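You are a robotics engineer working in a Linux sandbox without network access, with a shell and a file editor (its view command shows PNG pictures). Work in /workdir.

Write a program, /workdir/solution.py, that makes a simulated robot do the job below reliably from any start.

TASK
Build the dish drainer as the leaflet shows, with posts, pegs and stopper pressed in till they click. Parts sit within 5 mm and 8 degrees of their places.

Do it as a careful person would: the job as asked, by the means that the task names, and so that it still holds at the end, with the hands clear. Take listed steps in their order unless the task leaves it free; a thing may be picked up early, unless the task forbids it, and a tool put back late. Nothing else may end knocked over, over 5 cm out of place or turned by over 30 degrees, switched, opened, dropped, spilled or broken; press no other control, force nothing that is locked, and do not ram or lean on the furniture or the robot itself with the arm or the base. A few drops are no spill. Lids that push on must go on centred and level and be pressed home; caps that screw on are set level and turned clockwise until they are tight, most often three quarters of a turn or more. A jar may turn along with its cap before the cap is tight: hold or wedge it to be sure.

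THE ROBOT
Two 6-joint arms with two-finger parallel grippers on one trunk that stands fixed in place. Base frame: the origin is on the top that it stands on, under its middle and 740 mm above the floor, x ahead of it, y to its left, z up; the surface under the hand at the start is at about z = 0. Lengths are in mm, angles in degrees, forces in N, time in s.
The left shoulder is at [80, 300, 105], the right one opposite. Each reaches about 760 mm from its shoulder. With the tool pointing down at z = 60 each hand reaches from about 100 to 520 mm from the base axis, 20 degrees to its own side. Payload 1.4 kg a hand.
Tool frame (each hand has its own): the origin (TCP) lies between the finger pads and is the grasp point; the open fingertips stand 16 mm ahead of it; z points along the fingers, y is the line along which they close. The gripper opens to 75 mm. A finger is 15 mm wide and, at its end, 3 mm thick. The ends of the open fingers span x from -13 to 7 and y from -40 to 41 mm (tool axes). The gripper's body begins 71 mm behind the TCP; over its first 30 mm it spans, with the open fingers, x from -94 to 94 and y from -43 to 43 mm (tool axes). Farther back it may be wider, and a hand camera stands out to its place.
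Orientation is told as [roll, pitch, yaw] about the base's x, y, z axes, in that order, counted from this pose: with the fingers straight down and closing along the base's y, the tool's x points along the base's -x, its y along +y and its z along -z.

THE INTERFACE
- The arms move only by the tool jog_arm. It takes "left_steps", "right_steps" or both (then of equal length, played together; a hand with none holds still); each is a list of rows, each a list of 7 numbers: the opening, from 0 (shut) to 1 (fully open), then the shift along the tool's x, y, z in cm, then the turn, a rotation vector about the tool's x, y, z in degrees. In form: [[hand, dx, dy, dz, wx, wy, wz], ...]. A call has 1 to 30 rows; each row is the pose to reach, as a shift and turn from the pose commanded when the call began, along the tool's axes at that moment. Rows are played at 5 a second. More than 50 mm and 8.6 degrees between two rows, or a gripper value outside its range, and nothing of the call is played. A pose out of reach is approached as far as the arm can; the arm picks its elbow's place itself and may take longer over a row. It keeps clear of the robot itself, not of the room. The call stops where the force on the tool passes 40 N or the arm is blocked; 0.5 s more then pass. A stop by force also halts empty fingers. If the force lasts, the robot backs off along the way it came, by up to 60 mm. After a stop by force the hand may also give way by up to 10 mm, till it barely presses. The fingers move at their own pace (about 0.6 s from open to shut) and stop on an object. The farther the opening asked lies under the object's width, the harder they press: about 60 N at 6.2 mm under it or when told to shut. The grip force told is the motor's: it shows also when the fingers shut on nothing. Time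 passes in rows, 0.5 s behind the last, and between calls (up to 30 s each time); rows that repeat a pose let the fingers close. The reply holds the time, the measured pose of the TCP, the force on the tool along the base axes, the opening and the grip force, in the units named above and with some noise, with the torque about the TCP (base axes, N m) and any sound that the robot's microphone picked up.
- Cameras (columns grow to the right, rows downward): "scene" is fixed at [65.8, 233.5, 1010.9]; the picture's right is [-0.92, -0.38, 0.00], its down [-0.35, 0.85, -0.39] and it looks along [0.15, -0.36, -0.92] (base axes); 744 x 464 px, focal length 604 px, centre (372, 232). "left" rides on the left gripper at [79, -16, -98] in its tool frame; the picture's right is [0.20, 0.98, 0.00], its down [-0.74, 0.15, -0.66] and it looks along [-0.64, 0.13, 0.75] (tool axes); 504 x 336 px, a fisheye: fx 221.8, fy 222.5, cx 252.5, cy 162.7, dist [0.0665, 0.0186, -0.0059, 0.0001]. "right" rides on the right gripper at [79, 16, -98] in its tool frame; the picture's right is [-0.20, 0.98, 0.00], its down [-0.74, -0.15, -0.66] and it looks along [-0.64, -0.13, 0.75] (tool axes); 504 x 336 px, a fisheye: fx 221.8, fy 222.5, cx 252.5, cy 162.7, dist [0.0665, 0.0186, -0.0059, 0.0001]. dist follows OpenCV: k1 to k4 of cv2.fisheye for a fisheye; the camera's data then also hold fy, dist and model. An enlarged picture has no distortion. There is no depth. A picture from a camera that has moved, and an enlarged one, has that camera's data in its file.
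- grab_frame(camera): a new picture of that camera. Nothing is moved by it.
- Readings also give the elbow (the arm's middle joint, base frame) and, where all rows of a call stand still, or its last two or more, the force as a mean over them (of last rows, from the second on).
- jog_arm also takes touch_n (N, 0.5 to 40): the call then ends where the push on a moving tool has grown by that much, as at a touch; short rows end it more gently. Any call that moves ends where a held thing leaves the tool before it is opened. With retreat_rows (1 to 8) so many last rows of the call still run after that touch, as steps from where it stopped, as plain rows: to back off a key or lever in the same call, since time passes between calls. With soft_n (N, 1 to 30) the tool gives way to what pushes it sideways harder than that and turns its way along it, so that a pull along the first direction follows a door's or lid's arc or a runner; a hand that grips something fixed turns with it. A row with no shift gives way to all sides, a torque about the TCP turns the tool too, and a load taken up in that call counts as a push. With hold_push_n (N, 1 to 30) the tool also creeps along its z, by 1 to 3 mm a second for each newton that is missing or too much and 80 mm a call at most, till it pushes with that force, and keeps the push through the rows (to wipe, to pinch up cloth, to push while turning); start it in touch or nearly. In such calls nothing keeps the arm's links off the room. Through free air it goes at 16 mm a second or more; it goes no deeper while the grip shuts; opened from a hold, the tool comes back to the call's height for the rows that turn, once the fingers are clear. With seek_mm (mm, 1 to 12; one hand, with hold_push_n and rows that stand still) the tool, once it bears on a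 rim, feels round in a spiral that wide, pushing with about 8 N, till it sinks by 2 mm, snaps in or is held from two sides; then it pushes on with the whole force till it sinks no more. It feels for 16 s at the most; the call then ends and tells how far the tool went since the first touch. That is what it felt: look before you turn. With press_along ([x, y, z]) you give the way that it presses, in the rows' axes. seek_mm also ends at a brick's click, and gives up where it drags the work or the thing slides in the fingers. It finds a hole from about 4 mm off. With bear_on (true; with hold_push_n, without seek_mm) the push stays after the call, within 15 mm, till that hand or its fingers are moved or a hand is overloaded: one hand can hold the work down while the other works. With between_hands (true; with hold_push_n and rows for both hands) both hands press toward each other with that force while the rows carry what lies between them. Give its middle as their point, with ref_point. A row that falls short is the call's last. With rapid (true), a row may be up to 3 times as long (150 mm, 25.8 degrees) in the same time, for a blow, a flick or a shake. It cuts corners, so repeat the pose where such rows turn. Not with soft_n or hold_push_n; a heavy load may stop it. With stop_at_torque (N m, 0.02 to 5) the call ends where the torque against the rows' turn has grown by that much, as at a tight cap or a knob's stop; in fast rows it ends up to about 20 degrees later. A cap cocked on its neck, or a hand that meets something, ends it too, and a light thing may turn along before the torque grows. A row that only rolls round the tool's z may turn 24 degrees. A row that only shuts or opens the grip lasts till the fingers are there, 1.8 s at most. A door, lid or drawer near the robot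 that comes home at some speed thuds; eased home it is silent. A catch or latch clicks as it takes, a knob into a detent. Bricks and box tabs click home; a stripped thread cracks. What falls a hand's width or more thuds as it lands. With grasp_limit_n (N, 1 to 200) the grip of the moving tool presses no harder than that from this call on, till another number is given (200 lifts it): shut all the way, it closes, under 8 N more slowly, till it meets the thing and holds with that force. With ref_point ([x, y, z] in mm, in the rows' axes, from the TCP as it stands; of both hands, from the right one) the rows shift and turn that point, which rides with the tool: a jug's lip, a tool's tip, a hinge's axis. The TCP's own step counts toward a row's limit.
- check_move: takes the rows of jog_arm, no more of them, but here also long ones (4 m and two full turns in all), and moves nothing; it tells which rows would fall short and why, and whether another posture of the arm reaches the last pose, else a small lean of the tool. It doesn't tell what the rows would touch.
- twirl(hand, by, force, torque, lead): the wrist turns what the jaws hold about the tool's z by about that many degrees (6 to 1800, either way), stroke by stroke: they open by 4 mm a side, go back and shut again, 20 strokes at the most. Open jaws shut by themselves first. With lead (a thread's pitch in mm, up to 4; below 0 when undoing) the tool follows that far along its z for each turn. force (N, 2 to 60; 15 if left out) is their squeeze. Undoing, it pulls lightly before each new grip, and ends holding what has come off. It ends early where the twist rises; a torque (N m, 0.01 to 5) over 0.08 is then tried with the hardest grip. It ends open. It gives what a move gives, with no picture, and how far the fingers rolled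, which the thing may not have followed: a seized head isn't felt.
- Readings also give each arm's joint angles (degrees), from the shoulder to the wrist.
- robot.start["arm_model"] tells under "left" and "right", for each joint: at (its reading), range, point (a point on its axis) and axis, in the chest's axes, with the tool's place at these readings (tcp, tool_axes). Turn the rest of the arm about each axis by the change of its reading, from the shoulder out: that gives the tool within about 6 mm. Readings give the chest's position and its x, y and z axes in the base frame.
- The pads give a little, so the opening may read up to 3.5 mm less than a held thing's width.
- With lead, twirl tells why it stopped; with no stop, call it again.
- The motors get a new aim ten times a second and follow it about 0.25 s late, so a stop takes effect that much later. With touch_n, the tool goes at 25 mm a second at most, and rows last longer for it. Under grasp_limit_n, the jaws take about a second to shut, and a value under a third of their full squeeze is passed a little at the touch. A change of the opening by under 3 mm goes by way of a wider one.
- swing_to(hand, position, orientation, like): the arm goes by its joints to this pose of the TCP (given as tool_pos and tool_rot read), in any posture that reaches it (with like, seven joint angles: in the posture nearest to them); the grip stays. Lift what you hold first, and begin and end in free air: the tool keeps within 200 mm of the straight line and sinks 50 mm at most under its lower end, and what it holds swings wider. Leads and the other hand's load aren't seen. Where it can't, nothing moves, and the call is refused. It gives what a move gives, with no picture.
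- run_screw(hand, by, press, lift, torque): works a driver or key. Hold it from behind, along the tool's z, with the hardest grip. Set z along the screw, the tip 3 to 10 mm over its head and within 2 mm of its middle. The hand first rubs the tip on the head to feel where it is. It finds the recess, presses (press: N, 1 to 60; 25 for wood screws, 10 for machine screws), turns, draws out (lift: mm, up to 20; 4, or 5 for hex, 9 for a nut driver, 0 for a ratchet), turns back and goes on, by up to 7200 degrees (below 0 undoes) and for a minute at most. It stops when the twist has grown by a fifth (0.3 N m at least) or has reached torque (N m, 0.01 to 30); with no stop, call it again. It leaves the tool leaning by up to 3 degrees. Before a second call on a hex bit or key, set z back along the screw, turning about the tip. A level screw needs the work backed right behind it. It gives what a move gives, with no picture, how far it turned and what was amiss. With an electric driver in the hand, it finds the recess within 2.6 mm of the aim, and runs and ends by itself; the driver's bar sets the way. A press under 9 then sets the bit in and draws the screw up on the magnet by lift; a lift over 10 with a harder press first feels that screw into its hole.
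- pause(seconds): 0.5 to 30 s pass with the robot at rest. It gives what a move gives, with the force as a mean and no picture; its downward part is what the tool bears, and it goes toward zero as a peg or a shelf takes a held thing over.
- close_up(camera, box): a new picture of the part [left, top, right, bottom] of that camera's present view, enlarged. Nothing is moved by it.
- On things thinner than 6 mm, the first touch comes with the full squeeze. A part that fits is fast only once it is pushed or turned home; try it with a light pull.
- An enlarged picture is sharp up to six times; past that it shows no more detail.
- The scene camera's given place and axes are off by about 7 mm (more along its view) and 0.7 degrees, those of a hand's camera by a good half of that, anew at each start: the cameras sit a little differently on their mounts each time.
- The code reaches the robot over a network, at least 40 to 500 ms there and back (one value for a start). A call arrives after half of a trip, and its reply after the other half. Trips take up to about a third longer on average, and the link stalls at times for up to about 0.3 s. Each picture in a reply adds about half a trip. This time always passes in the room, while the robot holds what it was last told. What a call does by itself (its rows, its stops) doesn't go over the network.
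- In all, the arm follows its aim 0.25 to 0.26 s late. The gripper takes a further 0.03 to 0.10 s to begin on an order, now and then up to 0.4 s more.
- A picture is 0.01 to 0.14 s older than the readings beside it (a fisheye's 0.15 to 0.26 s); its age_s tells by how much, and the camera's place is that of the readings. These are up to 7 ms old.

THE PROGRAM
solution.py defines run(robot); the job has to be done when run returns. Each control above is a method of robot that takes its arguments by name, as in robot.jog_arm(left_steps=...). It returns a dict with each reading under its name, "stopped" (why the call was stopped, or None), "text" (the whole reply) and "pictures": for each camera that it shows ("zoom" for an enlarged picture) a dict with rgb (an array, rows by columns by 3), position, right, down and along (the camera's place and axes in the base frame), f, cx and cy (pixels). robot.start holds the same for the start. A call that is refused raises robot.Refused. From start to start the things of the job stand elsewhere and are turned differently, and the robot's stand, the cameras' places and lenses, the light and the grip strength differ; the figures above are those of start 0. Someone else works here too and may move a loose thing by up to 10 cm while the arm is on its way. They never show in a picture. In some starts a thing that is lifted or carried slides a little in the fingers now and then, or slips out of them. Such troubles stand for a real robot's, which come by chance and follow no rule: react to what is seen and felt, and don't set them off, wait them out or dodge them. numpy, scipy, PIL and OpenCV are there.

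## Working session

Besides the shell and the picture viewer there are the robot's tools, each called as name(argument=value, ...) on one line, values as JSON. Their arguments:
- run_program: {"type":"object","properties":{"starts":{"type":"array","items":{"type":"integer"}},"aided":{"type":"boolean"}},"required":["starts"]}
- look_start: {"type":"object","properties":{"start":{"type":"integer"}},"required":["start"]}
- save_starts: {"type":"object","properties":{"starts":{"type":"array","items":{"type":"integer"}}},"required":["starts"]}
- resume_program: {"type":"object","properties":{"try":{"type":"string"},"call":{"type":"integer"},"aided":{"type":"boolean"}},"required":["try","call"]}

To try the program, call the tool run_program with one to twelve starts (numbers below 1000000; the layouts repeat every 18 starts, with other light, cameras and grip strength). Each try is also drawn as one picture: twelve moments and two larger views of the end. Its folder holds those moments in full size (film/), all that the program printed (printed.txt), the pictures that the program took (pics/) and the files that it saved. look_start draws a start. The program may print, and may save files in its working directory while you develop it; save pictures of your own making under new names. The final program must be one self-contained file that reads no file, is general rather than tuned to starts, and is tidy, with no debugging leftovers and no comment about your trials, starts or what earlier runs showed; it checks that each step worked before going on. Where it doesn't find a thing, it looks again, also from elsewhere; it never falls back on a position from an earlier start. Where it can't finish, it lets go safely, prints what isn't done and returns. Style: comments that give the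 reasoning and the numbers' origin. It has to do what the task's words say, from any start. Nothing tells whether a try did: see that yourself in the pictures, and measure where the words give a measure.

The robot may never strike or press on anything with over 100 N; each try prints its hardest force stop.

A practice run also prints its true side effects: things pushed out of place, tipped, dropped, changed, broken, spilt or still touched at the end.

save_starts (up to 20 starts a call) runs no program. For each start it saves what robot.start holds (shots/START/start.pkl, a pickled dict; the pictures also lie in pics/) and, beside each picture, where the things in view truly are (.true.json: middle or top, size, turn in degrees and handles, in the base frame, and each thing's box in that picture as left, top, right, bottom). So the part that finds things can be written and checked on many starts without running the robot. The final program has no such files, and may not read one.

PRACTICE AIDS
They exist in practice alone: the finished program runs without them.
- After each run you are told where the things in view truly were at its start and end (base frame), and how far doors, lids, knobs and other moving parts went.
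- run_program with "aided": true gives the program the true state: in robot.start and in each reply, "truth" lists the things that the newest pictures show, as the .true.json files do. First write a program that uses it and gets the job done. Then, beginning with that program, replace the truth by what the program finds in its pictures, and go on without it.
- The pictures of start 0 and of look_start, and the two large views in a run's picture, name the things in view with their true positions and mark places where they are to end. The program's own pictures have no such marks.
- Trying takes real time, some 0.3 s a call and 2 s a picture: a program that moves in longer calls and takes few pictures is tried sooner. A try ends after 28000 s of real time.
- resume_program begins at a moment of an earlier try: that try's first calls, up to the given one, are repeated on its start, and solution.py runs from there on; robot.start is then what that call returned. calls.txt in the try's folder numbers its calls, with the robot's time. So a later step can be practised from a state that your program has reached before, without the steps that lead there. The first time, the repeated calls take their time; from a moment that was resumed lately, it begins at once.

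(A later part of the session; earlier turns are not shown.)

```bash
cd /workdir && ls && wc -l src/*.py tmp/harness.py && cat runs/008_start5/log.txt | head -150
```

```text
build.sh
pics
runs
shots
solution.py
src
start0
tmp
   94 src/a_base.py
  404 src/b_vision.py
  117 src/c_parts.py
  101 src/d_arm.py
  263 src/e_world.py
  155 src/f_find.py
  214 src/g_plan.py
  111 src/h_hand.py
   98 src/i_job.py
   68 tmp/harness.py
 1625 total
[0 1]   wall -666.0 0.027 110
[6 7]   route 1 0.0 40.0 [40. 40.]
[7 9]    lag [ 0.01  0.23 -0.3   0.12  0.43  0.89] [ 1. -1.  1.  1. -1. -1.] band [0.12 0.14 0.18 0.43 0.27 0.51] bias [ 0.01  0.1  -0.13  0.05  0.19  0.26]
[7 9]   route 1 0.0 40.0 [40. 40.]
[8 11]    lag [-0.2  -0.06  0.   -0.09  0.46  0.68] [ 1. -1.  1.  1. -1. -0.] band [0.07 0.21 0.25 0.38 0.27 0.65] bias [-0.09 -0.03  0.   -0.04  0.21  0.  ]
[9 13]   try tray [ 348. -264.] -90 -> [ 351.43 -269.97    3.99] -87 0.74 347 True
[9 13]   try tray [ 348. -264.] 90 -> [ 355.1  -280.08    1.36] 94 0.4 188 False
[9 13]   try tray [ 351. -426.] -90 -> [ 367.09 -426.37    0.11] -88 0.19 85 False
[9 14]   try tray [ 351. -426.] 90 -> [ 352.61 -427.19    0.23] 85 0.18 78 False
[9 14]   try leaflet [ 488.72 -389.07] 0 -> [ 483.53 -385.47    7.61] -1 0.57 58 True
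[9 14]   try leaflet [ 488.72 -309.07] 0 -> [ 485.47 -265.25    8.58] -1 0.93 66 True
[9 14]   try leaflet [ 488.72 -229.07] 0 -> [ 486.52 -229.03    8.67] -2 0.87 66 True
[9 14]   try leaflet [ 488.72 -149.07] 0 -> [ 489.33 -156.66    8.61] -2 0.71 68 True
[9 14]   try holder [258.  33.] -26 -> [252.34  29.8   -1.47] -12 0.13 28 False
[9 15]   try holder [258.  33.] 154 -> [260.18  43.16  -2.32] 147 0.12 20 False
[9 15]   try holder [ 297. -489.] 2 -> [ 297.03 -489.46    0.29] 3 0.07 11 False
[9 15]   try holder [ 297. -489.] -178 -> [ 297.04 -489.57    0.38] -176 0.08 12 False
[9 15]   try rack [ 312. -519.] -50 -> [ 319.87 -521.85    4.74] -40 0.17 25 False
[9 16]   try rack [ 292.72 -496.02] -50 -> [ 289.2  -498.24    0.37] -46 0.15 23 False
[9 16]   try rack [ 331.28 -541.98] -50 -> [ 333.13 -542.35    1.45] -40 0.16 23 False
[9 17]   try long rail [ 201. -252.] -88 -> [ 200.75 -253.89    0.86] -87 1.0 106 True
[9 17]   try long rail [ 150. -102.] 86 -> [ 148.99 -103.83    0.83] 85 0.69 81 False
[9 17]   try long rail [249. -69.] 2 -> [248.08 -67.49  -0.56] 1 0.5 55 False
[9 18]   try long rail [150. -99.] 86 -> [ 148.44 -102.73    1.5 ] 85 0.69 81 False
[9 19]   try long rail [255. -66.] 0 -> [257.82 -65.65   1.16] 1 0.51 55 False
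[9 19]   try long rail [519. 363.] -20 -> [515.71 364.87  -1.31] -10 0.33 23 False
[9 19]   try short rail [ 150. -108.] 84 -> [ 149.59 -106.39   -0.26] 85 0.88 69 False
[9 19]   try short rail [324. -66.] 0 -> [328.53 -64.35   0.93] 1 0.95 57 False
[9 19]   try short rail [573. 129.] -18 -> [570.02 131.29  -1.78] -18 0.49 33 False
[9 20]   try short rail [ 150. -108.] 84 -> [ 149.59 -106.39   -0.26] 85 0.88 69 False
[9 20]   try short rail [324. -66.] 0 -> [328.53 -64.35   0.93] 1 0.95 57 False
[9 20]   try short rail [573. 129.] -18 -> [570.02 131.29  -1.78] -18 0.49 33 False
[9 20]   wall -657.0 0.023 134
[9 20]   try stopper [244.35  48.13] 0 -> [235.98  41.02  -0.59] 0 0.27 6 False
[9 20]   try stopper [632.09 264.95] 0 -> [636.91 274.96   0.39] -6 0.0 0 False
[9 20]   try stopper [267.24  -1.97] 0 -> [267.24   6.16  -2.26] 0 0.25 6 False
[9 20]   try stopper [ 311.78 -464.2 ] 0 -> [ 310.54 -468.14    1.64] 0 0.11 2 False
[9 20]   try stopper [403.49 -65.8 ] 0 -> [405.3  -63.78   0.05] 0 0.5 5 False
[9 20]   try stopper [464.69 343.46] 0 -> [466.44 344.89   0.61] 0 0.05 1 False
[9 20]   try stopper [462.9  209.43] 0 -> [463.47 208.58   0.38] 0 0.1 2 False
[9 20]   try stopper [ 232.42 -305.41] 0 -> [ 233.73 -303.12   -0.66] 0 0.16 3 False
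[10 27]   see right tray 0.91 347 [-8.78 25.53 10.99  1.98 -1.    2.25] [ 362.01 -258.32    0.01] True
[10 27]   try holder [378.  24.] -2 -> [385.29  31.41  -1.38] -1 0.7 169 True
[10 28]   try holder [378.  24.] 178 -> [384.93  31.09  -0.99] 179 0.42 110 False
[10 28]   try holder [183. 435.] -90 -> [184.12 438.19   1.52] -91 0.27 21 False
[10 28]   try holder [183. 435.] 90 -> [183.57 440.71   3.08] 89 0.24 21 False
[10 28]   try rack [198. 489.] -82 -> [192.63 493.52   4.58] -89 0.17 15 False
[10 29]   try rack [193.82 518.71] -82 -> [188.3  520.97   0.55] -86 0.24 19 False
[10 29]   try rack [202.18 459.29] -82 -> [204.29 457.99  -1.01] -82 0.08 10 False
[10 30]   try long rail [339. -15.] 0 -> [335.01 -15.18  -1.61] 0 0.59 64 False
[10 30]   try long rail [348. -54.] 2 -> [349.36 -53.38  -1.29] 2 0.6 65 False
[10 30]   try long rail [309. 468.] 88 -> [316.42 467.93   1.39] 90 0.75 15 False
[10 31]   try short rail [345. -15.] 0 -> [346.59 -15.41  -1.28] 0 1.0 77 True
[10 31]   try short rail [336. -54.] 3 -> [336.66 -53.71  -1.38] 2 1.0 80 True
[10 31]   try short rail [606. 237.] 33 -> [606.82 235.7   -0.66] 34 0.47 22 False
[10 32]   try short rail [348. -15.] 0 -> [346.91 -15.01  -1.38] 0 1.0 76 True
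[10 32]   try short rail [609. 240.] 33 -> [610.32 238.03  -0.61] 34 0.45 21 False
[10 32]   try short rail [309. 483.] 87 -> [315.61 484.51   2.58] 90 0.88 14 False
[10 32]   try stopper [258.65 130.81] 0 -> [252.03 132.94   0.09] 0 0.21 4 False
[10 32]   try stopper [182.37 163.39] 0 -> [175.4  163.97   0.11] 0 0.21 4 False
[10 32]   try stopper [ 248.54 -161.47] 0 -> [ 258.18 -165.03    1.18] 0 0.18 4 False
[10 32]   try stopper [188.24 192.12] 0 -> [191.21 188.12  -1.63] 0 0.0 0 False
[10 32]   try stopper [183.74 355.79] 0 -> [183.2  356.9    0.64] 0 0.33 5 False
[10 32]   try stopper [351.   194.91] 0 -> [349.4  197.86   0.89] 0 0.36 4 False
[10 32]   try stopper [284.26 324.48] 0 -> [284.   324.59   0.01] 0 0.15 2 False
[10 32]   try stopper [204.63 319.91] 0 -> [204.8  319.86  -0.02] 0 0.0 0 False
[10 32]   route 1 0.0 40.0 [40. 40.]
[11 37]    lag [ 0.2  -0.29  0.19 -0.03 -0.17  0.21] [-1.  1. -1.  1.  1. -1.] band [0.03 0.14 0.2  0.37 0.22 0.6 ] bias [-0.   -0.16  0.09 -0.05  0.13  0.1 ]
[12 39]   see right tray 0.83 485 [ 0.96 -3.89 -2.71 -0.33 -0.44  0.29] [ 358.95 -253.99   -0.02] True
[12 39]   see right holder 0.64 142 [-0.52 -0.31 -0.94 -0.08  0.01  0.03] [382.83  36.92   0.  ] True
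[12 39]   see right short rail 1.0 53 [-0.14 -0.11 -0.14 -0.01  0.04 -0.07] [332.55 -49.88  -0.03] True
[12 39]   see right short rail 1.0 55 [-0.15 -0.2  -0.21 -0.02  0.03 -0.1 ] [342.79 -11.33  -0.04] True
[12 40]   try rack [ 354. -519.] -2 -> [ 344.35 -535.69    1.4 ] 4 0.63 228 False
[12 40]   try rack [ 324.02 -517.95] -2 -> [ 308.11 -537.79    1.87] 4 0.83 244 False
[12 40]   try rack [ 383.98 -520.05] -2 -> [ 380.26 -533.14    1.15] 4 0.52 228 False
[12 42]   try long rail [597. 264.] 40 -> [595.22 265.72   0.21] 42 0.62 21 False
[12 42]   try long rail [480. 144.] 56 -> [480.94 143.38  -0.1 ] 57 0.32 17 False
[12 42]   try long rail [468. 159.] 40 -> [471.43 154.58  -0.89] 42 0.31 20 False
[12 42]   try stopper [ 310.02 -467.84] 0 -> [ 307.49 -467.6    -0.33] 0 0.05 1 False
[12 42]   try stopper [351.75 143.69] 0 -> [338.41 140.4   -3.43] 0 0.43 6 False
[12 42]   try stopper [323.53 191.92] 0 -> [323.53 191.92   0.  ] 0 0.0 0 False
[12 42]   try stopper [427.73 143.94] 0 -> [430.45 135.62  -3.23] 0 0.31 5 False
[13 45]   see scene tray 0.77 381 [-0.22 -0.19  0.15 -0.01  0.    0.  ] [ 359.1  -253.38    0.03] True
[13 45]   see scene holder 0.71 32 [ 0.25 -1.19 -0.02  0.07  0.1   0.17] [382.44  36.77   0.11] True
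[13 45]   see scene long rail 1.0 106 [-0.04 -0.01  0.02  0.01  0.01  0.01] [ 206.71 -240.82    0.  ] True
[13 45]   see scene short rail 1.0 53 [ 0.12  0.01  0.04 -0.    0.05  0.02] [332.5  -50.    -0.02] True
[13 45]   see scene short rail 1.0 36 [ 0.08 -0.16  0.09  0.01  0.04  0.04] [342.6  -11.7    0.01] True
[13 46]   try rack [ 330. -498.] 6 -> [ 333.92 -519.01    9.75] 4 0.53 175 False
[13 46]   try rack [ 300.16 -501.14] 6 -> [ 299.32 -523.62    8.96] 4 0.68 188 False
[13 47]   try rack [ 359.84 -494.86] 6 -> [ 338.58 -524.33    6.54] 5 0.55 185 False
[13 48]   try long rail [ 153. -102.] 86 -> [ 144.63 -126.05    6.9 ] 85 0.83 96 False
[13 48]   try long rail [624. 132.] -18 -> [624.76 132.76  -0.09] -17 0.65 53 False
[13 48]   try long rail [597. 351.] -20 -> [596.57 346.3    0.32] -10 0.27 20 False
[13 48]   wall -642.0 0.023 150
[13 48]   try stopper [656.02 313.17] 0 -> [656.86 314.46   0.28] 0 0.0 0 False
[13 48]   try stopper [464.52 352.56] 0 -> [465.1  353.04   0.2 ] 0 0.05 1 False
[13 48]   try stopper [653.25  87.54] 0 -> [653.25  87.54   0.  ] 0 0.0 0 False
[13 48]   try stopper [463.93 225.65] 0 -> [465.16 225.18   0.59] 0 0.09 2 False
[13 48]   try stopper [ 174.18 -291.46] 0 -> [ 178.95 -289.11    0.25] 0 0.2 3 False
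[13 48]   try stopper [438.26 165.86] 0 -> [432.71 169.75  -3.07] 0 0.25 4 False
[13 48]   try stopper [ 365.1  -606.35] 0 -> [ 364.25 -609.57    1.68] 0 0.38 6 False
[13 48]   try stopper [ 442.62 -599.86] 0 -> [ 442.16 -606.03    3.69] 0 0.47 8 False
[13 48]   route 1 0.0 40.0 [40. 40.]
[14 53]    lag [ 0.21  0.01 -0.08 -0.08 -0.55 -0.96] [-1.  1. -1.  1.  1.  1.] band [0.07 0.15 0.2  0.41 0.14 0.36] bias [ 0.1   0.11 -0.17  0.02 -0.05  0.  ]
[15 54]   see left holder 0.69 184 [ -2.7   -0.02 -10.41  -0.99   2.99   3.2 ] [383.62  35.87   0.1 ] True
[15 54]   see left short rail 0.99 67 [-0.56  0.23 -0.01  0.1   0.14 -0.04] [333.52 -50.99  -0.04] True
[15 54]   see left short rail 0.98 41 [-0.08  0.02  0.    0.01  0.02  0.02] [343.86 -12.7    0.01] True
[15 55]   try long rail [426. 375.] 88 -> [423.7  373.     2.01] 89 0.35 39 False
[15 56]   try long rail [327. 315.] 80 -> [325.88 315.11  -0.21] 76 0.1 9 False
[15 56]   try long rail [597. 156.] -8 -> [597.12 156.56  -0.27] -9 0.44 40 False
[15 56]   try stopper [431.65 167.28] 0 -> [431.28 168.87  -0.12] 0 0.27 6 False
[15 56]   try stopper [ 658.66 -107.23] 0 -> [ 651.89 -118.34    0.95] 0 0.33 5 False
[16 58]   see scene tray 0.76 386 [-0.21 -0.15  0.11  0.01 -0.02  0.  ] [ 359.47 -254.52   -0.08] True
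[16 58]   see scene holder 0.74 40 [ 0.01 -0.14  0.01  0.01  0.03  0.04] [384.02  35.42   0.13] True
[16 58]   see scene long rail 1.0 106 [-0.02 -0.01  0.03  0.    0.    0.  ] [ 207.02 -241.26    0.  ] True
[16 58]   see scene short rail 1.0 54 [ 0.09  0.03 -0.01 -0.01  0.03  0.01] [333.63 -51.06  -0.05] True
[16 58]   see scene short rail 1.0 36 [ 0.02 -0.01  0.04  0.    0.02  0.01] [343.93 -12.8    0.02] True
[16 59]   try rack [ 306. -498.] -2 -> [ 298.51 -524.31    9.03] 4 0.7 190 False
[16 59]   try rack [ 276.02 -496.95] -2 -> [ 294.15 -517.51   12.43] 3 0.7 189 False
[16 60]   try rack [ 335.98 -499.05] -2 -> [ 334.16 -521.8     8.89] 4 0.55 177 False
[16 60]   try long rail [ 153. -114.] 86 -> [ 143.89 -144.92    6.81] 85 0.99 114 True
[16 61]   try long rail [516. 381.] -20 -> [512.09 381.53  -1.45] -9 0.32 23 False
[16 61]   try long rail [624. 129.] -18 -> [625.98 130.93   0.14] -18 0.53 52 False
[16 61]   wall -642.0 0.023 148
[16 61]   try stopper [462.95 165.54] 0 -> [467.81 163.14   2.53] 0 0.5 6 False
[16 61]   try stopper [649.64  91.95] 0 -> [643.42  81.34  -0.76] 0 0.0 0 False
[16 61]   try stopper [ 174.95 -292.22] 0 -> [ 178.7  -291.35    0.62] 0 0.14 2 False
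[16 61]   try stopper [ 364.75 -608.52] 0 -> [ 363.   -610.92    0.87] 0 0.47 7 False
[16 61]   try stopper [ 442.11 -599.96] 0 -> [ 442.02 -605.41    3.35] 0 0.5 8 False
[16 61]   try stopper [ 405.   -608.96] 0 -> [ 404.99 -608.07   -0.54] 0 0.35 6 False
[16 61]   try stopper [ 325.19 -608.94] 0 -> [ 321.76 -610.66   -0.11] 0 0.44 7 False
[16 61]   try stopper [ 287.68 -604.54] 0 -> [ 286.8  -601.87   -1.9 ] 0 0.62 5 False
[16 61]   route 1 0.0 40.0 [40. 40.]
[17 65]    lag [-0.13  0.26 -0.27 -0.   -0.55 -0.05] [-1. -1.  1. -1.  1. -1.] band [0.06 0.07 0.14 0.37 0.08 0.61] bias [-0.06 -0.04 -0.04 -0.06 -0.12  0.07]
[19 69]   see scene tray 0.75 379 [-0.15 -0.12  0.08  0.01 -0.02  0.  ] [ 359.51 -254.58   -0.09] True
[19 69]   see scene holder 0.73 37 [ 0.02 -0.08 -0.02  0.    0.01  0.02] [384.06  35.33   0.13] True
[19 69]   see scene long rail 1.0 106 [-0.02 -0.01  0.01  0.    0.   -0.  ] [ 207.03 -241.25    0.  ] True
[19 69]   see scene long rail 1.0 114 [-0.04 -0.   -0.   -0.01 -0.01  0.01] [ 148.98 -152.53    0.  ] True
[19 69]   see scene short rail 1.0 54 [ 0.08  0.02 -0.01 -0.01  0.02  0.  ] [333.7  -51.09  -0.05] True
[19 69]   see scene short rail 1.0 36 [ 0.02 -0.01  0.03 -0.    0.01  0.01] [343.97 -12.84   0.02] True
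[19 69]   try rack [ 336. -498.] 6 -> [ 334.2  -520.68    9.2 ] 4 0.52 181 False
[19 70]   try rack [ 306.16 -501.14] 6 -> [ 299.58 -525.62    8.27] 4 0.68 199 False
[19 70]   try rack [ 365.84 -494.86] 6 -> [ 368.15 -515.24   10.61] 4 0.42 157 False
[19 70]   wall -642.0 0.022 149
[19 70]   try stopper [463.01 165.4 ] 0 -> [462.4  163.4    0.12] 0 0.58 7 False
[19 70]   try stopper [650.06  91.55] 0 -> [644.39  80.73  -0.43] 0 0.0 0 False
[19 70]   try stopper [ 238.58 -289.69] 0 -> [ 238.09 -287.02   -1.39] 0 0.21 4 False
[19 70]   try stopper [ 364.25 -607.58] 0 -> [ 361.55 -610.65    0.92] 0 0.25 4 False
[19 70]   try stopper [ 440.46 -596.62] 0 -> [ 438.86 -599.88    1.35] 0 0.38 6 False
[19 70]   try stopper [ 325.92 -610.51] 0 -> [ 322.53 -612.16   -0.14] 0 0.5 8 False
```

```bash
cd /workdir && cat build.sh && cat tmp/harness.py && cat tmp/m1.py
```

```text
#!/bin/bash
# build.sh MAIN : development build with the harness and an experiment's main()
cd /workdir; cat src/*.py tmp/harness.py "$1" > solution.py; python3 -m pyflakes solution.py 2>/dev/null | head; python3 -c "import ast;ast.parse(open('solution.py').read())"


# ---- development harness (not in the final program)
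import pickle, sys, types, os, time, io
np.set_printoptions(precision=2, suppress=True, linewidth=220)
_mod = types.ModuleType('sol'); sys.modules['sol'] = _mod
for _k, _v in list(globals().items()):
    if isinstance(_v, type) and _v.__module__ == __name__: _v.__module__ = 'sol'; setattr(_mod, _k, _v)
LOG = []; N = dict(calls=0, shots=0, t0=time.time(), f=None)
def log(*a):
    if N['f'] is None: N['f'] = open('log.txt', 'w')
    print('[%d %.0f]' % (N['calls'], time.time() - N['t0']), *a, file=N['f'], flush=True)
class P(pickle.Pickler):
    def persistent_id(self, o):
        if isinstance(o, Spy): return 'robot'
        if isinstance(o, Shape):
            for k, v in SHAPES.items():
                if v is o: return k
class U(pickle.Unpickler):
    robot = None
    def persistent_load(self, k): return U.robot if k == 'robot' else SHAPES[k]
def dump(o, path):
    with open(path, 'wb') as f: P(f).dump(o)
def undump(path): return U(open(path, 'rb')).load()
class Spy:
    def __init__(s, robot): s.r = robot; s.start = robot.start; s.Refused = robot.Refused; s.rec = []
    def __getattr__(s, k):
        f = getattr(s.r, k)
        def g(**a):
            N['calls'] += 1; t = time.time(); r = f(**a)
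            s.rec.append((N['calls'], k, a, {x: y for x, y in r.items() if x != 'pictures'}, time.time() - t))
            if k == 'jog_arm' and (len(a) > 1 or r['stopped']): log('  text', {x: y for x, y in a.items() if 'steps' not in x}, '|', brief(r['text']))
            return r
        return g
def brief(text):
    return ' / '.join(l for l in text.split('\n') if not l.startswith(('left_', 'right_', 'chest', 't:', 'left joints', 'right joints')))[:600]
def keep(job, shot, pic):
    N['shots'] += 1; shot.no = N['calls']; os.makedirs('st', exist_ok=True)
    if KEEP: dump((job.world, shot.name, pic, shot.view.gain, shot.aim), 'st/shot%04d.pkl' % N['calls'])
def show(job, shot):
    if KEEP: cv2.imwrite('st/fit%04d.jpg' % shot.no, draw(job.world, shot, 2)[..., ::-1])
def mark(job, name):
    os.makedirs('st', exist_ok=True); log('MARK', name); dump(job, 'st/job%04d.pkl' % N['calls'])
def overlay(view,body,T,others=(),blocked=None,s=2,img=None,col=None):
    X,tan,kind=edge_points(view,body,T,others,blocked)
    if img is None: img=cv2.resize(view.rgb,None,fx=s,fy=s,interpolation=cv2.INTER_CUBIC)
    if len(X)==0: return img
    uv,n=edge_pixels(view,T,X,tan); off,p=find_edges(view,uv,n,kind,2)
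    for a,o,pp in zip(uv,off,p):
        c=col or ((0,255,0) if abs(o)<0.9 and pp>0.03 else (255,0,0))
        cv2.circle(img,tuple(np.round(((a+0.5)*s-0.5)*16).astype(int)),12,c,-1,cv2.LINE_AA,4)
    return img
def draw(world,shot,s=1):
    im=cv2.resize(np.ascontiguousarray(shot.view.rgb),None,fx=s,fy=s,interpolation=cv2.INTER_CUBIC); back=inv(shot.pose())
    for t in world.known():
        T=back@t.pose()
        if T[2,3]>10: overlay(shot.view,Body(t.shape),T,world.hiding(shot,T,extent(t.shape),[t]),shot.blocked,s,im)
    for j in world.jars:
        cv2.polylines(im,[(shot.pixels(ring(28,j[2],at=j[:2]))*s).astype(np.int32)],True,(255,255,0))
    if world.wall: cv2.polylines(im,[(shot.pixels(np.linspace([-100,world.wall,0],[650,world.wall,0],20))*s).astype(np.int32)],False,(255,255,0))
    return im
KEEP = True
def run(robot):
    spy = Spy(robot); U.robot = spy
    try: main(spy)
    except Exception:
        import traceback; log(traceback.format_exc()); print(traceback.format_exc()[-600:])
    finally: pickle.dump(spy.rec, open('rec.pkl', 'wb'))
def main(robot):
    job=Job(robot); job.survey(); mark(job,'surveyed')
    for h in BASES:
        r=robot.pause(seconds=3); p=robot.grab_frame(camera=h)['pictures'][h]; log(np.round(inv(read_pose(r,h))@View.placed(p),4).tolist(), np.round(job.world.arms[h].camera.local,4).tolist())
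    for t in job.world.things[:11]:
        if t.known: log(t.kind,t.pose()[:3,3],yaw_of(t.pose()))
```

```bash
cd /workdir && cat src/a_base.py src/b_vision.py
```

```text
import math
import numpy as np
import cv2
from scipy.linalg import block_diag
from scipy.spatial.transform import Rotation

# ---------------------------------------------------------------- rigid motions


def rot(vec):
    """Rotation matrix of a rotation vector in radians."""
    return cv2.Rodrigues(np.asarray(vec, float).reshape(3, 1))[0]


def rotvec(R):
    v = 0.5 * np.array([R[2, 1] - R[1, 2], R[0, 2] - R[2, 0], R[1, 0] - R[0, 1]])
    sine, cosine = math.sqrt(v @ v), 0.5 * (R[0, 0] + R[1, 1] + R[2, 2] - 1)
    if cosine < -0.9:  # near half a turn, v loses the axis
        return Rotation.from_matrix(R[:3, :3]).as_rotvec()
    return v * math.atan2(sine, cosine) / max(sine, 1e-15)


def pose(p=(0, 0, 0), R=None):
    T = np.eye(4)
    T[:3, 3] = p
    if R is not None:
        T[:3, :3] = R
    return T


def inv(T):
    return pose(-T[:3, :3].T @ T[:3, 3], T[:3, :3].T)


def apply(T, pts):
    return np.asarray(pts, float) @ T[:3, :3].T + T[:3, 3]


def rz(deg):
    return rot([0, 0, math.radians(deg)])


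def ry(deg):
    return rot([0, math.radians(deg), 0])


def rx(deg):
    return rot([math.radians(deg), 0, 0])


def flat(x, y, yaw=0.0, z=0.0):
    """Pose of an upright thing."""
    return pose([x, y, z], rz(yaw))


def yaw_of(T):
    return math.degrees(math.atan2(T[1, 0], T[0, 0]))


def wrap(deg, period=360.0):
    return (deg + period / 2) % period - period / 2


def unit(v):
    v = np.asarray(v, float)
    return v / np.maximum(np.linalg.norm(v, axis=-1, keepdims=True), 1e-9)


def gap(A, B):
    """Distance (mm) and angle (degrees) between two poses."""
    return (float(np.linalg.norm(A[:3, 3] - B[:3, 3])),
            math.degrees(np.linalg.norm(rotvec(A[:3, :3].T @ B[:3, :3]))))


def blend(A, B, s):
    R = A[:3, :3] @ rot(s * rotvec(A[:3, :3].T @ B[:3, :3]))
    return pose(A[:3, 3] + s * (B[:3, 3] - A[:3, 3]), R)


def raised(T, dz):
    return pose([0, 0, dz]) @ T


DOWN = np.diag([-1.0, 1.0, -1.0])  # the tool's axes at roll = pitch = yaw = 0


def read_pose(reply, hand):
    R = Rotation.from_euler('xyz', reply[hand + '_tool_rot'], degrees=True).as_matrix()
    return pose(reply[hand + '_tool_pos'], R @ DOWN)


def tool_pose(p, yaw, lean=0.0):
    """Tool at p with its back towards heading `yaw`; `lean` swings the fingers that way."""
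    return pose(p, rz(yaw) @ ry(-lean) @ DOWN)


# ---------------------------------------------------------------- pictures

def soft(x, lo, hi):
    """0 at lo, 1 at hi."""
    return np.clip((x - lo) / (hi - lo), 0, 1)


class View:
    """One picture with its lens. Colours are scaled so that the grey table is about 1, 1, 1."""

    def __init__(self, pic, gain=None):
        self.f = np.array([pic['f'], pic.get('fy', pic['f'])])
        self.c = np.array([pic['cx'], pic['cy']]) - 0.5  # arrays count from a pixel's middle
        self.dist = pic.get('dist') if pic.get('model') == 'fisheye' else None
        self.given = self.placed(pic)
        self.rgb = np.asarray(pic['rgb'])
        self.h, self.w = self.rgb.shape[:2]
        # The lens blurs light, not pixel values: edges are placed in linear light (gamma 2.2).
        img = cv2.GaussianBlur((self.rgb.astype(np.float32) / 255) ** 2.2, (0, 0), 0.6) ** (1 / 2.2) * 255
        self.gain = self.grey_of(img) if gain is None else gain
        self.img = (img / self.gain).astype(np.float32)
        self.light = self.img ** 2.2
        self.maps = {}

    @staticmethod
    def placed(pic):
        U, _, V = np.linalg.svd(np.array([pic['right'], pic['down'], pic['along']], float).T)
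        return pose(pic['position'], U @ V)

    @staticmethod
    def grey_of(img):
        px = img[::3, ::3].reshape(-1, 3)
        px = px[px.min(1) > 25]
        grey = np.ones(3)
        for spread in (0.3, 0.15, 0.08):
            rel = px / grey
            near = px[np.ptp(rel, axis=1) < spread * rel.max(1)]
            if len(near) < 50:
                break
            near = near[near.sum(1) >= np.percentile(near.sum(1), 50)]
            grey = np.median(near / near.mean(1, keepdims=True), 0)
            level = np.percentile(near.mean(1), 35)
        return (grey * level).astype(np.float32)

    def project(self, P):
        P = np.asarray(P, float)
        if self.dist is None:
            return P[..., :2] / np.maximum(P[..., 2:], 1.0) * self.f + self.c
        r = np.maximum(np.hypot(P[..., 0], P[..., 1]), 1e-9)
        th = np.minimum(np.arctan2(r, P[..., 2]), 1.5)
        bent = th * np.polyval(list(self.dist[::-1]) + [1.0], th * th)
        return P[..., :2] * (bent / r)[..., None] * self.f + self.c

    def rays(self, uv):
        xy = (np.asarray(uv, float) - self.c) / self.f
        if self.dist is None:
            return unit(np.concatenate([xy, np.ones_like(xy[..., :1])], -1))
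        bent = np.maximum(np.linalg.norm(xy, axis=-1, keepdims=True), 1e-9)
        th = bent.copy()
        for _ in range(8):
            th = bent / np.polyval(list(self.dist[::-1]) + [1.0], th * th)
        return np.concatenate([xy / bent * np.sin(th), np.cos(th)], -1)

    def inside(self, uv, margin=3):
        ok = ((uv[..., 0] > margin) & (uv[..., 0] < self.w - 1 - margin)
              & (uv[..., 1] > margin) & (uv[..., 1] < self.h - 1 - margin))
        if self.dist is not None:  # the fisheye's image circle ends short of the corners
            ok &= np.linalg.norm(uv - self.c, axis=-1) < 0.5 * self.w - margin - 2
        return ok

    def colour(self, name):
        """How much each pixel looks like that material, 0 to 1."""
        if name not in self.maps:
            self.maps[name] = colour_score(self.img, name).astype(np.float32)
        return self.maps[name]


def colour_score(c, name):
    r, g, b = c[..., 0], c[..., 1], c[..., 2]
    top = np.maximum(np.maximum(r, g), b) + 0.05
    low = np.minimum(np.minimum(r, g), b)
    if name == 'teal':
        return soft((np.minimum(g, b) - r) / top, 0.12, 0.25) * soft((b - g) / top, 0.2, 0.1)
    if name == 'yellow':
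        return soft((np.minimum(r, g) - b) / top, 0.25, 0.42) * soft((r - g) / top, 0.3, 0.2)
    if name == 'purple':
        return soft((b - g) / top, 0.18, 0.35) * soft((r - g) / top, 0.03, 0.12) * soft((b - r) / top, 0.0, 0.1)
    if name == 'pink':
        return soft((r - g) / top, 0.15, 0.32) * soft((b - g) / top, 0.0, 0.07) * soft((r - b) / top, 0.0, 0.1)
    if name == 'wood':
        return (soft((r - b) / top, 0.15, 0.3) * soft((g - b) / top, 0.0, 0.07)
                * soft((r - g) / top, 0.1, 0.2) * soft((r - g) / top, 0.6, 0.5))
    if name == 'blue':
        return soft((b - r) / top, 0.35, 0.5) * soft((b - g) / top, 0.15, 0.25) * soft((g - r) / top, 0.05, 0.15)
    if name == 'paper':
        return soft(low, 0.5, 0.9) * soft((r - b) / top, 0.0, 0.05) * soft((r - b) / top, 0.3, 0.2)
    if name == 'white':
        return soft(low, 0.6, 1.1) * soft(1 - low / top, 0.35, 0.2)
    if name == 'black':
        return soft(top, 0.8, 0.55) * soft(top - low, 0.3, 0.2)
    raise ValueError(name)


# For each kind of edge: the material on its inner side, and the mix of r, g, b that is larger
# there than outside. A linear mix puts the steepest point of a blurred edge at the true edge.
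EDGE_KINDS = {
    'teal': ('teal', (-1.0, 0.5, 0.5)), 'teal top': ('teal', (0.4, 0.4, 0.4)),
    'yellow': ('yellow', (0.6, 0.4, -1.0)), 'purple': ('purple', (0.8, -2.4, 1.6)),
    'pink': ('pink', (1.0, -1.0, 0.0)), 'pink top': ('pink', (0.3, 0.5, 0.4)),
    'wood': ('wood', (1.5, 0.0, -1.5)), 'white': ('white', (0.5, 0.1, 0.4)),
    'black': ('black', (-0.33, -0.33, -0.33)), 'paper': ('paper', (1.5, 0.5, -1.5)),
}


def look_up(img, uv):
    uv = np.asarray(uv, np.float32)
    flat_uv = uv.reshape(uv.shape[0], -1, 2)
    out = cv2.remap(img, flat_uv, None, cv2.INTER_LINEAR, borderMode=cv2.BORDER_REPLICATE)
    return out.reshape(uv.shape[:-1] + img.shape[2:])


# ---------------------------------------------------------------- shapes

def ring(r, z, n=32, at=(0, 0)):
    a = np.arange(n) * 2 * np.pi / n
    return np.stack([at[0] + r * np.cos(a), at[1] + r * np.sin(a), np.full(n, float(z))], 1)


def oblong(hx, hy, z, corner=0.0, at=(0, 0)):
    """Counter-clockwise rectangle with rounded corners."""
    pts = []
    for k, (sx, sy) in enumerate(((1, 1), (-1, 1), (-1, -1), (1, -1))):
        for a in (np.linspace(0, np.pi / 2, 5) if corner else [0]):
            pts.append([at[0] + sx * (hx - corner) + corner * np.cos(a + k * np.pi / 2),
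                        at[1] + sy * (hy - corner) + corner * np.sin(a + k * np.pi / 2), z])
    return np.array(pts, float)


def turned(*profile):
    """Convex turned piece from (radius, height) pairs."""
    return np.vstack([ring(r, z) for r, z in profile])


def block(hx, hy, z0, z1, at=(0, 0)):
    return np.vstack([oblong(hx, hy, z0, at=at), oblong(hx, hy, z1, at=at)])


def along_loop(loop, step):
    """Points and tangents, evenly spread round a closed polygon."""
    seg = np.roll(loop, -1, 0) - loop
    ends = np.cumsum(np.linalg.norm(seg, axis=1))
    n = max(int(ends[-1] / step), 6)
    s = (np.arange(n) + 0.5) * ends[-1] / n
    i = np.searchsorted(ends, s)
    tangent = unit(seg[i])
    return loop[i] + seg[i] - tangent * (ends[i] - s)[:, None], tangent


class Shape:
    """A thing's look: convex pieces, whose outline is used, and sharp edges of faces that look up.

    A face loop runs counter-clockwise round a face, clockwise round a hole in it.
    """

    def __init__(self, colour, pieces, faces=(), outline=True, low=False):
        self.colour, self.pieces, self.faces = colour, list(pieces), list(faces)
        self.outline, self.low = outline, low


class Body:
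    """Shapes at their poses, seen as one rigid thing."""

    def __init__(self, *members):
        self.members = [(m, np.eye(4)) if isinstance(m, Shape) else m for m in members]


def outline_of(piece, T):
    """The corners of a convex piece that form its outline, seen from the origin of T's frame."""
    P = apply(T, piece)
    mid = unit(unit(P).mean(0))
    depth = P @ mid
    if depth.min() < 1.0:
        return None
    a = unit(np.cross(mid, [0.3, 0.9, 0.1]))
    xy = np.stack([P @ a, P @ np.cross(mid, a)], 1) / depth[:, None]
    return piece[cv2.convexHull(xy.astype(np.float32), returnPoints=False)[:, 0]]


def silhouettes(view, shape, S):
    """For each piece of a shape at camera-frame pose S: its distance, its outline, and that in pixels."""
    found = []
    for piece in shape.pieces:
        loop = outline_of(piece, S)
        if loop is not None:
            # A fisheye bends long edges, so these get points in between.
            dense = np.linspace(loop, np.roll(loop, -1, 0), 8 if np.ptp(loop, axis=0).max() > 40 else 1, False, axis=1)
            uv = view.project(apply(S, dense.reshape(-1, 3)))
            far = np.linalg.norm(apply(S, piece.mean(0))) + 1e4 * shape.low
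            found.append((far, loop, np.round(np.clip(uv, -4000, 4000) * 16).astype(np.int32)))
    return found


def edge_points(view, body, T, others=(), blocked=None, spacing=3.5, most=900):
    """The visible edge points of `body` at camera-frame pose T: places, tangents and kinds.

    All pieces, also those of `others` (colour, silhouettes), are painted far to near to tell what is hidden.
    """
    layers = [(s.colour, silhouettes(view, s, T @ L)) for s, L in body.members] + list(others)
    X, tan, kind, owner, sharp = [], [], [], [], []
    for k, (shape, L) in enumerate(body.members):
        eye = inv(T @ L)[:3, 3]
        loops = [(loop, shape.colour, False) for _, loop, _ in layers[k][1] if shape.outline]
        loops += [(loop[::-1], name, True) for loop, name in shape.faces if eye[2] > loop[0, 2] + 5]
        for loop, name, is_face in loops:
            p, t = along_loop(loop, spacing * max(np.linalg.norm(eye), 60.0) / view.f[0])
            X.append(apply(L, p))
            tan.append(t @ L[:3, :3].T)
            kind += [name] * len(p)
            owner += [k + 1] * len(p)
            sharp += [is_face] * len(p)
    if not X:
        return np.zeros((0, 3)), np.zeros((0, 3)), np.array([], str)
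    ids = np.zeros((view.h, view.w), np.uint8)
    paint = [(far, k + 1, uv) for k, (_, pieces) in enumerate(layers) for far, _, uv in pieces]
    for _, k, uv in sorted(paint, key=lambda item: -item[0]):
        cv2.fillPoly(ids, [uv], k, shift=4)
    if blocked is not None:
        ids[blocked] = 255
    X, tan, kind, owner, sharp = np.vstack(X), np.vstack(tan), np.array(kind), np.array(owner), np.array(sharp)
    uv, normal = edge_pixels(view, T, X, tan)
    ok = view.inside(uv) & (apply(T, X)[:, 2] > 5)

    def id_at(offset):
        px = np.round(uv + offset * normal).astype(int)
        return ids[np.clip(px[:, 1], 0, view.h - 1), np.clip(px[:, 0], 0, view.w - 1)]

    inner, outer = id_at(-1.5), id_at(2.2)
    colours = np.array([''] + [colour for colour, _ in layers] + [''] * (255 - len(layers)))
    ok &= (inner == owner) & (outer != 255)
    ok &= np.where(sharp, (outer == owner) | (outer == 0) | (colours[outer] == 'teal'),
                   colours[outer] != colours[owner])
    keep = np.flatnonzero(ok)
    if len(keep) > most:
        keep = keep[np.linspace(0, len(keep) - 1, most).astype(int)]
    return X[keep], tan[keep], kind[keep]


def edge_pixels(view, T, X, tan):
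    """Pixels and outward normals; loops run clockwise in the picture, so outward is to the left."""
    uv = view.project(apply(T, X))
    d = unit(view.project(apply(T, X + 0.2 * tan)) - uv)
    return uv, np.stack([d[:, 1], -d[:, 0]], 1)


def nudged(T, x):
    """T after a shift x[:3] and a turn x[3:] along its own axes."""
    return T @ pose(x[:3], rot(x[3:]))


def twist(A, B):
    """The nudge that takes A to B."""
    D = inv(A) @ B
    return np.r_[D[:3, 3], rotvec(D)]


def adjoint(T):
    """Maps a small motion along the axes of T's own frame to the frame that T is given in."""
    R, p = T[:3, :3], T[:3, 3]
    A = np.zeros((6, 6))
    A[:3, :3] = A[3:, 3:] = R
    A[:3, 3:] = np.cross(p, R.T).T
    return A


def spread(shift, turn, at=None):
    """Covariance of a pose that is unsure by `shift` (mm) and `turn` (degrees) in the frame `at`."""
    C = np.diag(np.r_[np.broadcast_to(shift, 3), np.radians(np.broadcast_to(turn, 3))] ** 2)
    return C if at is None else adjoint(at) @ C @ adjoint(at).T


def pixel_rates(view, T, X):
    """How each point's pixel moves with a nudge of T: points by 2 by 6."""
    uv = view.project(apply(T, X))
    steps = np.diag([0.01] * 3 + [1e-4] * 3)
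    return np.stack([(view.project(apply(nudged(T, s), X)) - uv) / s.sum() for s in steps], -1)


def find_edges(view, uv, normal, kind, reach):
    """Along each normal, the offset to the best edge of its kind, and that edge's strength."""
    s = np.arange(-reach - 2.5, reach + 2.51, 0.5)
    line = uv[:, None] + s[None, :, None] * normal[:, None]
    side = np.stack([-normal[:, 1], normal[:, 0]], 1)[:, None]
    light = sum(look_up(view.light, line + k * side) for k in (-0.8, 0, 0.8)) / 3
    c = light ** (1 / 2.2)
    slope = np.zeros((len(uv), len(s) - 8))
    right = np.zeros_like(slope)
    for name in set(kind):
        m = kind == name
        colour, mix = EDGE_KINDS[name]
        level = light[m] @ np.array(mix, np.float32)
        slope[m] = level[:, 3:-5] - level[:, 5:-3]
        score = colour_score(c[m], colour)
        right[m] = np.maximum(score[:, :-8], score[:, 1:-7])
        if name == 'teal top':  # beyond it lies more of the tray or a hole
            right[m] *= np.maximum(score, soft(c[m].max(-1), 0.45, 0.3))[:, 8:]
    s = s[4:-4]
    peak = (slope[:, 1:-1] >= slope[:, :-2]) & (slope[:, 1:-1] > slope[:, 2:])
    power = np.where(peak, slope[:, 1:-1], 0) * right[:, 1:-1] / (2.2 * c.max(-1)[:, 5:-5] ** 1.2 + 0.05)
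    best = np.argmax(np.sqrt(np.maximum(power, 0)) * np.exp(-0.5 * (s[1:-1] / reach) ** 2), 1)
    rows = np.arange(len(uv))
    a, b, d = (slope[rows, best + k] for k in range(3))
    offset = s[best + 1] + 0.25 * (a - d) / np.minimum(a - 2 * b + d, -1e-6)
    return np.clip(offset, -reach, reach), power[rows, best]


class Fit:
    """A body's pose in the camera's frame, and the share and count of its edge points that matched.

    `info` and `pull` are what the picture alone tells: curvature and slope of its log-likelihood at T.
    """

    def __init__(self, T, info=None, pull=None, share=0.0, count=0):
        self.T, self.info, self.pull, self.share, self.count = T, info, pull, share, count


def refine(view, body, T, prior, cov, others=(), blocked=None, reaches=(6, 4, 2.5, 2, 2)):
    """Pulls the model's edges onto the picture's, held by the prior pose and its covariance."""
    hold = np.linalg.inv(cov + 1e-12 * np.eye(6))
    px = max(view.f[0] / 450, 1.0) if view.dist is None else 1.0
    for k, reach in enumerate(reaches):
        if k % 2 == 0:
            X, tan, kind = edge_points(view, body, T, others, blocked)
        if len(X) < 8:
            return Fit(T)
        uv, normal = edge_pixels(view, T, X, tan)
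        offset, power = find_edges(view, uv, normal, kind, reach * px)
        J = np.einsum('ni,nij->nj', normal, pixel_rates(view, T, X))
        trust = soft(power, 0.015, 0.07)
        back, x = twist(T, prior), np.zeros(6)
        for scale in (0.6, 0.35, 0.22):
            miss = offset - J @ x
            # Neighbouring points share their errors, so each counts as 0.7 px of noise.
            w = trust / (1 + (miss / (scale * reach * px)) ** 2) ** 2 / (0.7 * px) ** 2
            info = J.T @ (J * w[:, None])
            x = np.linalg.solve(info + hold, J.T @ (w * offset) + hold @ back)
        T = nudged(T, x)
    hit = (np.abs(offset - J @ x) < 0.9 * px) & (trust > 0.3)
    return Fit(T, info, J.T @ (w * (offset - J @ x)), float(hit.mean()), int(hit.sum()))


def guesses(view, body, prior, cov, others=(), blocked=None, keep=4):
    """Likely poses: random draws from the prior, scored on blurred edges and drawn again more narrowly."""
    X, tan, kind = edge_points(view, body, prior, others, blocked, most=260)
    if len(X) < 8:
        return []
    rng = np.random.default_rng(1)
    uv, normal = edge_pixels(view, prior, X, tan)
    J = pixel_rates(view, prior, X)
    root = np.linalg.cholesky(cov + 1e-12 * np.eye(6))
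    moves = J @ root
    metric = np.einsum('nij,nik->jk', moves, moves) / len(X)
    sizes, axes = np.linalg.eigh(metric)
    z, width = rng.normal(size=(1500, 6)) * 1.2, math.sqrt(sizes[-1])
    if width < 1.5:  # within the reach of a plain refinement
        return []
    seen = np.ones((view.h, view.w), np.float32) if blocked is None else (~blocked).astype(np.float32)
    for blur in np.geomspace(max(width / 3.5, 1.5), 1.2, 3):
        at = uv + (z @ moves.reshape(-1, 6).T).reshape(len(z), -1, 2)
        score = -0.004 * len(X) * (z ** 2).sum(1)
        for name in set(kind):
            m = kind == name
            colour, mix = EDGE_KINDS[name]
            level = view.img @ np.array(mix, np.float32)
            if name == colour and name not in ('white', 'black', 'paper'):
                level = 0.5 * view.colour(colour)
            level = cv2.GaussianBlur(level, (0, 0), blur)
            there = cv2.GaussianBlur(view.colour(colour) * seen, (0, 0), blur)
            step = blur * normal[m]
            drop = look_up(level, at[:, m] - step) - look_up(level, at[:, m] + step)
            score += (np.tanh(drop / 0.15) * look_up(there, at[:, m] - step) * view.inside(at[:, m], 0)).sum(1)
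        ranked, best = z[np.argsort(-score)[:300]], []
        while len(ranked) and len(best) < 12:
            best.append(ranked[0])
            d = ranked - ranked[0]
            ranked = ranked[np.einsum('ni,ij,nj->n', d, metric, d) > (2 * blur) ** 2]
        jitter = axes * np.minimum(0.7, 0.8 * blur / np.sqrt(np.maximum(sizes, 1e-9)))
        z = np.repeat(best, 80, 0)
        z += rng.normal(size=z.shape) @ jitter.T * (np.arange(len(z)) % 80 > 0)[:, None]
    return [nudged(prior, root @ b) for b in best[:keep]]


def locate(view, body, prior, cov, others=(), blocked=None):
    """The best fit of a body near its prior pose."""
    hold = np.linalg.inv(cov + 1e-12 * np.eye(6))
    fits = [refine(view, body, T, prior, cov, others, blocked)
            for T in [prior] + guesses(view, body, prior, cov, others, blocked)]

    def merit(fit):
        x = twist(prior, fit.T)
        return fit.count * (0.5 + fit.share) - 0.7 * x @ hold @ x

    return max(fits, key=merit)
```

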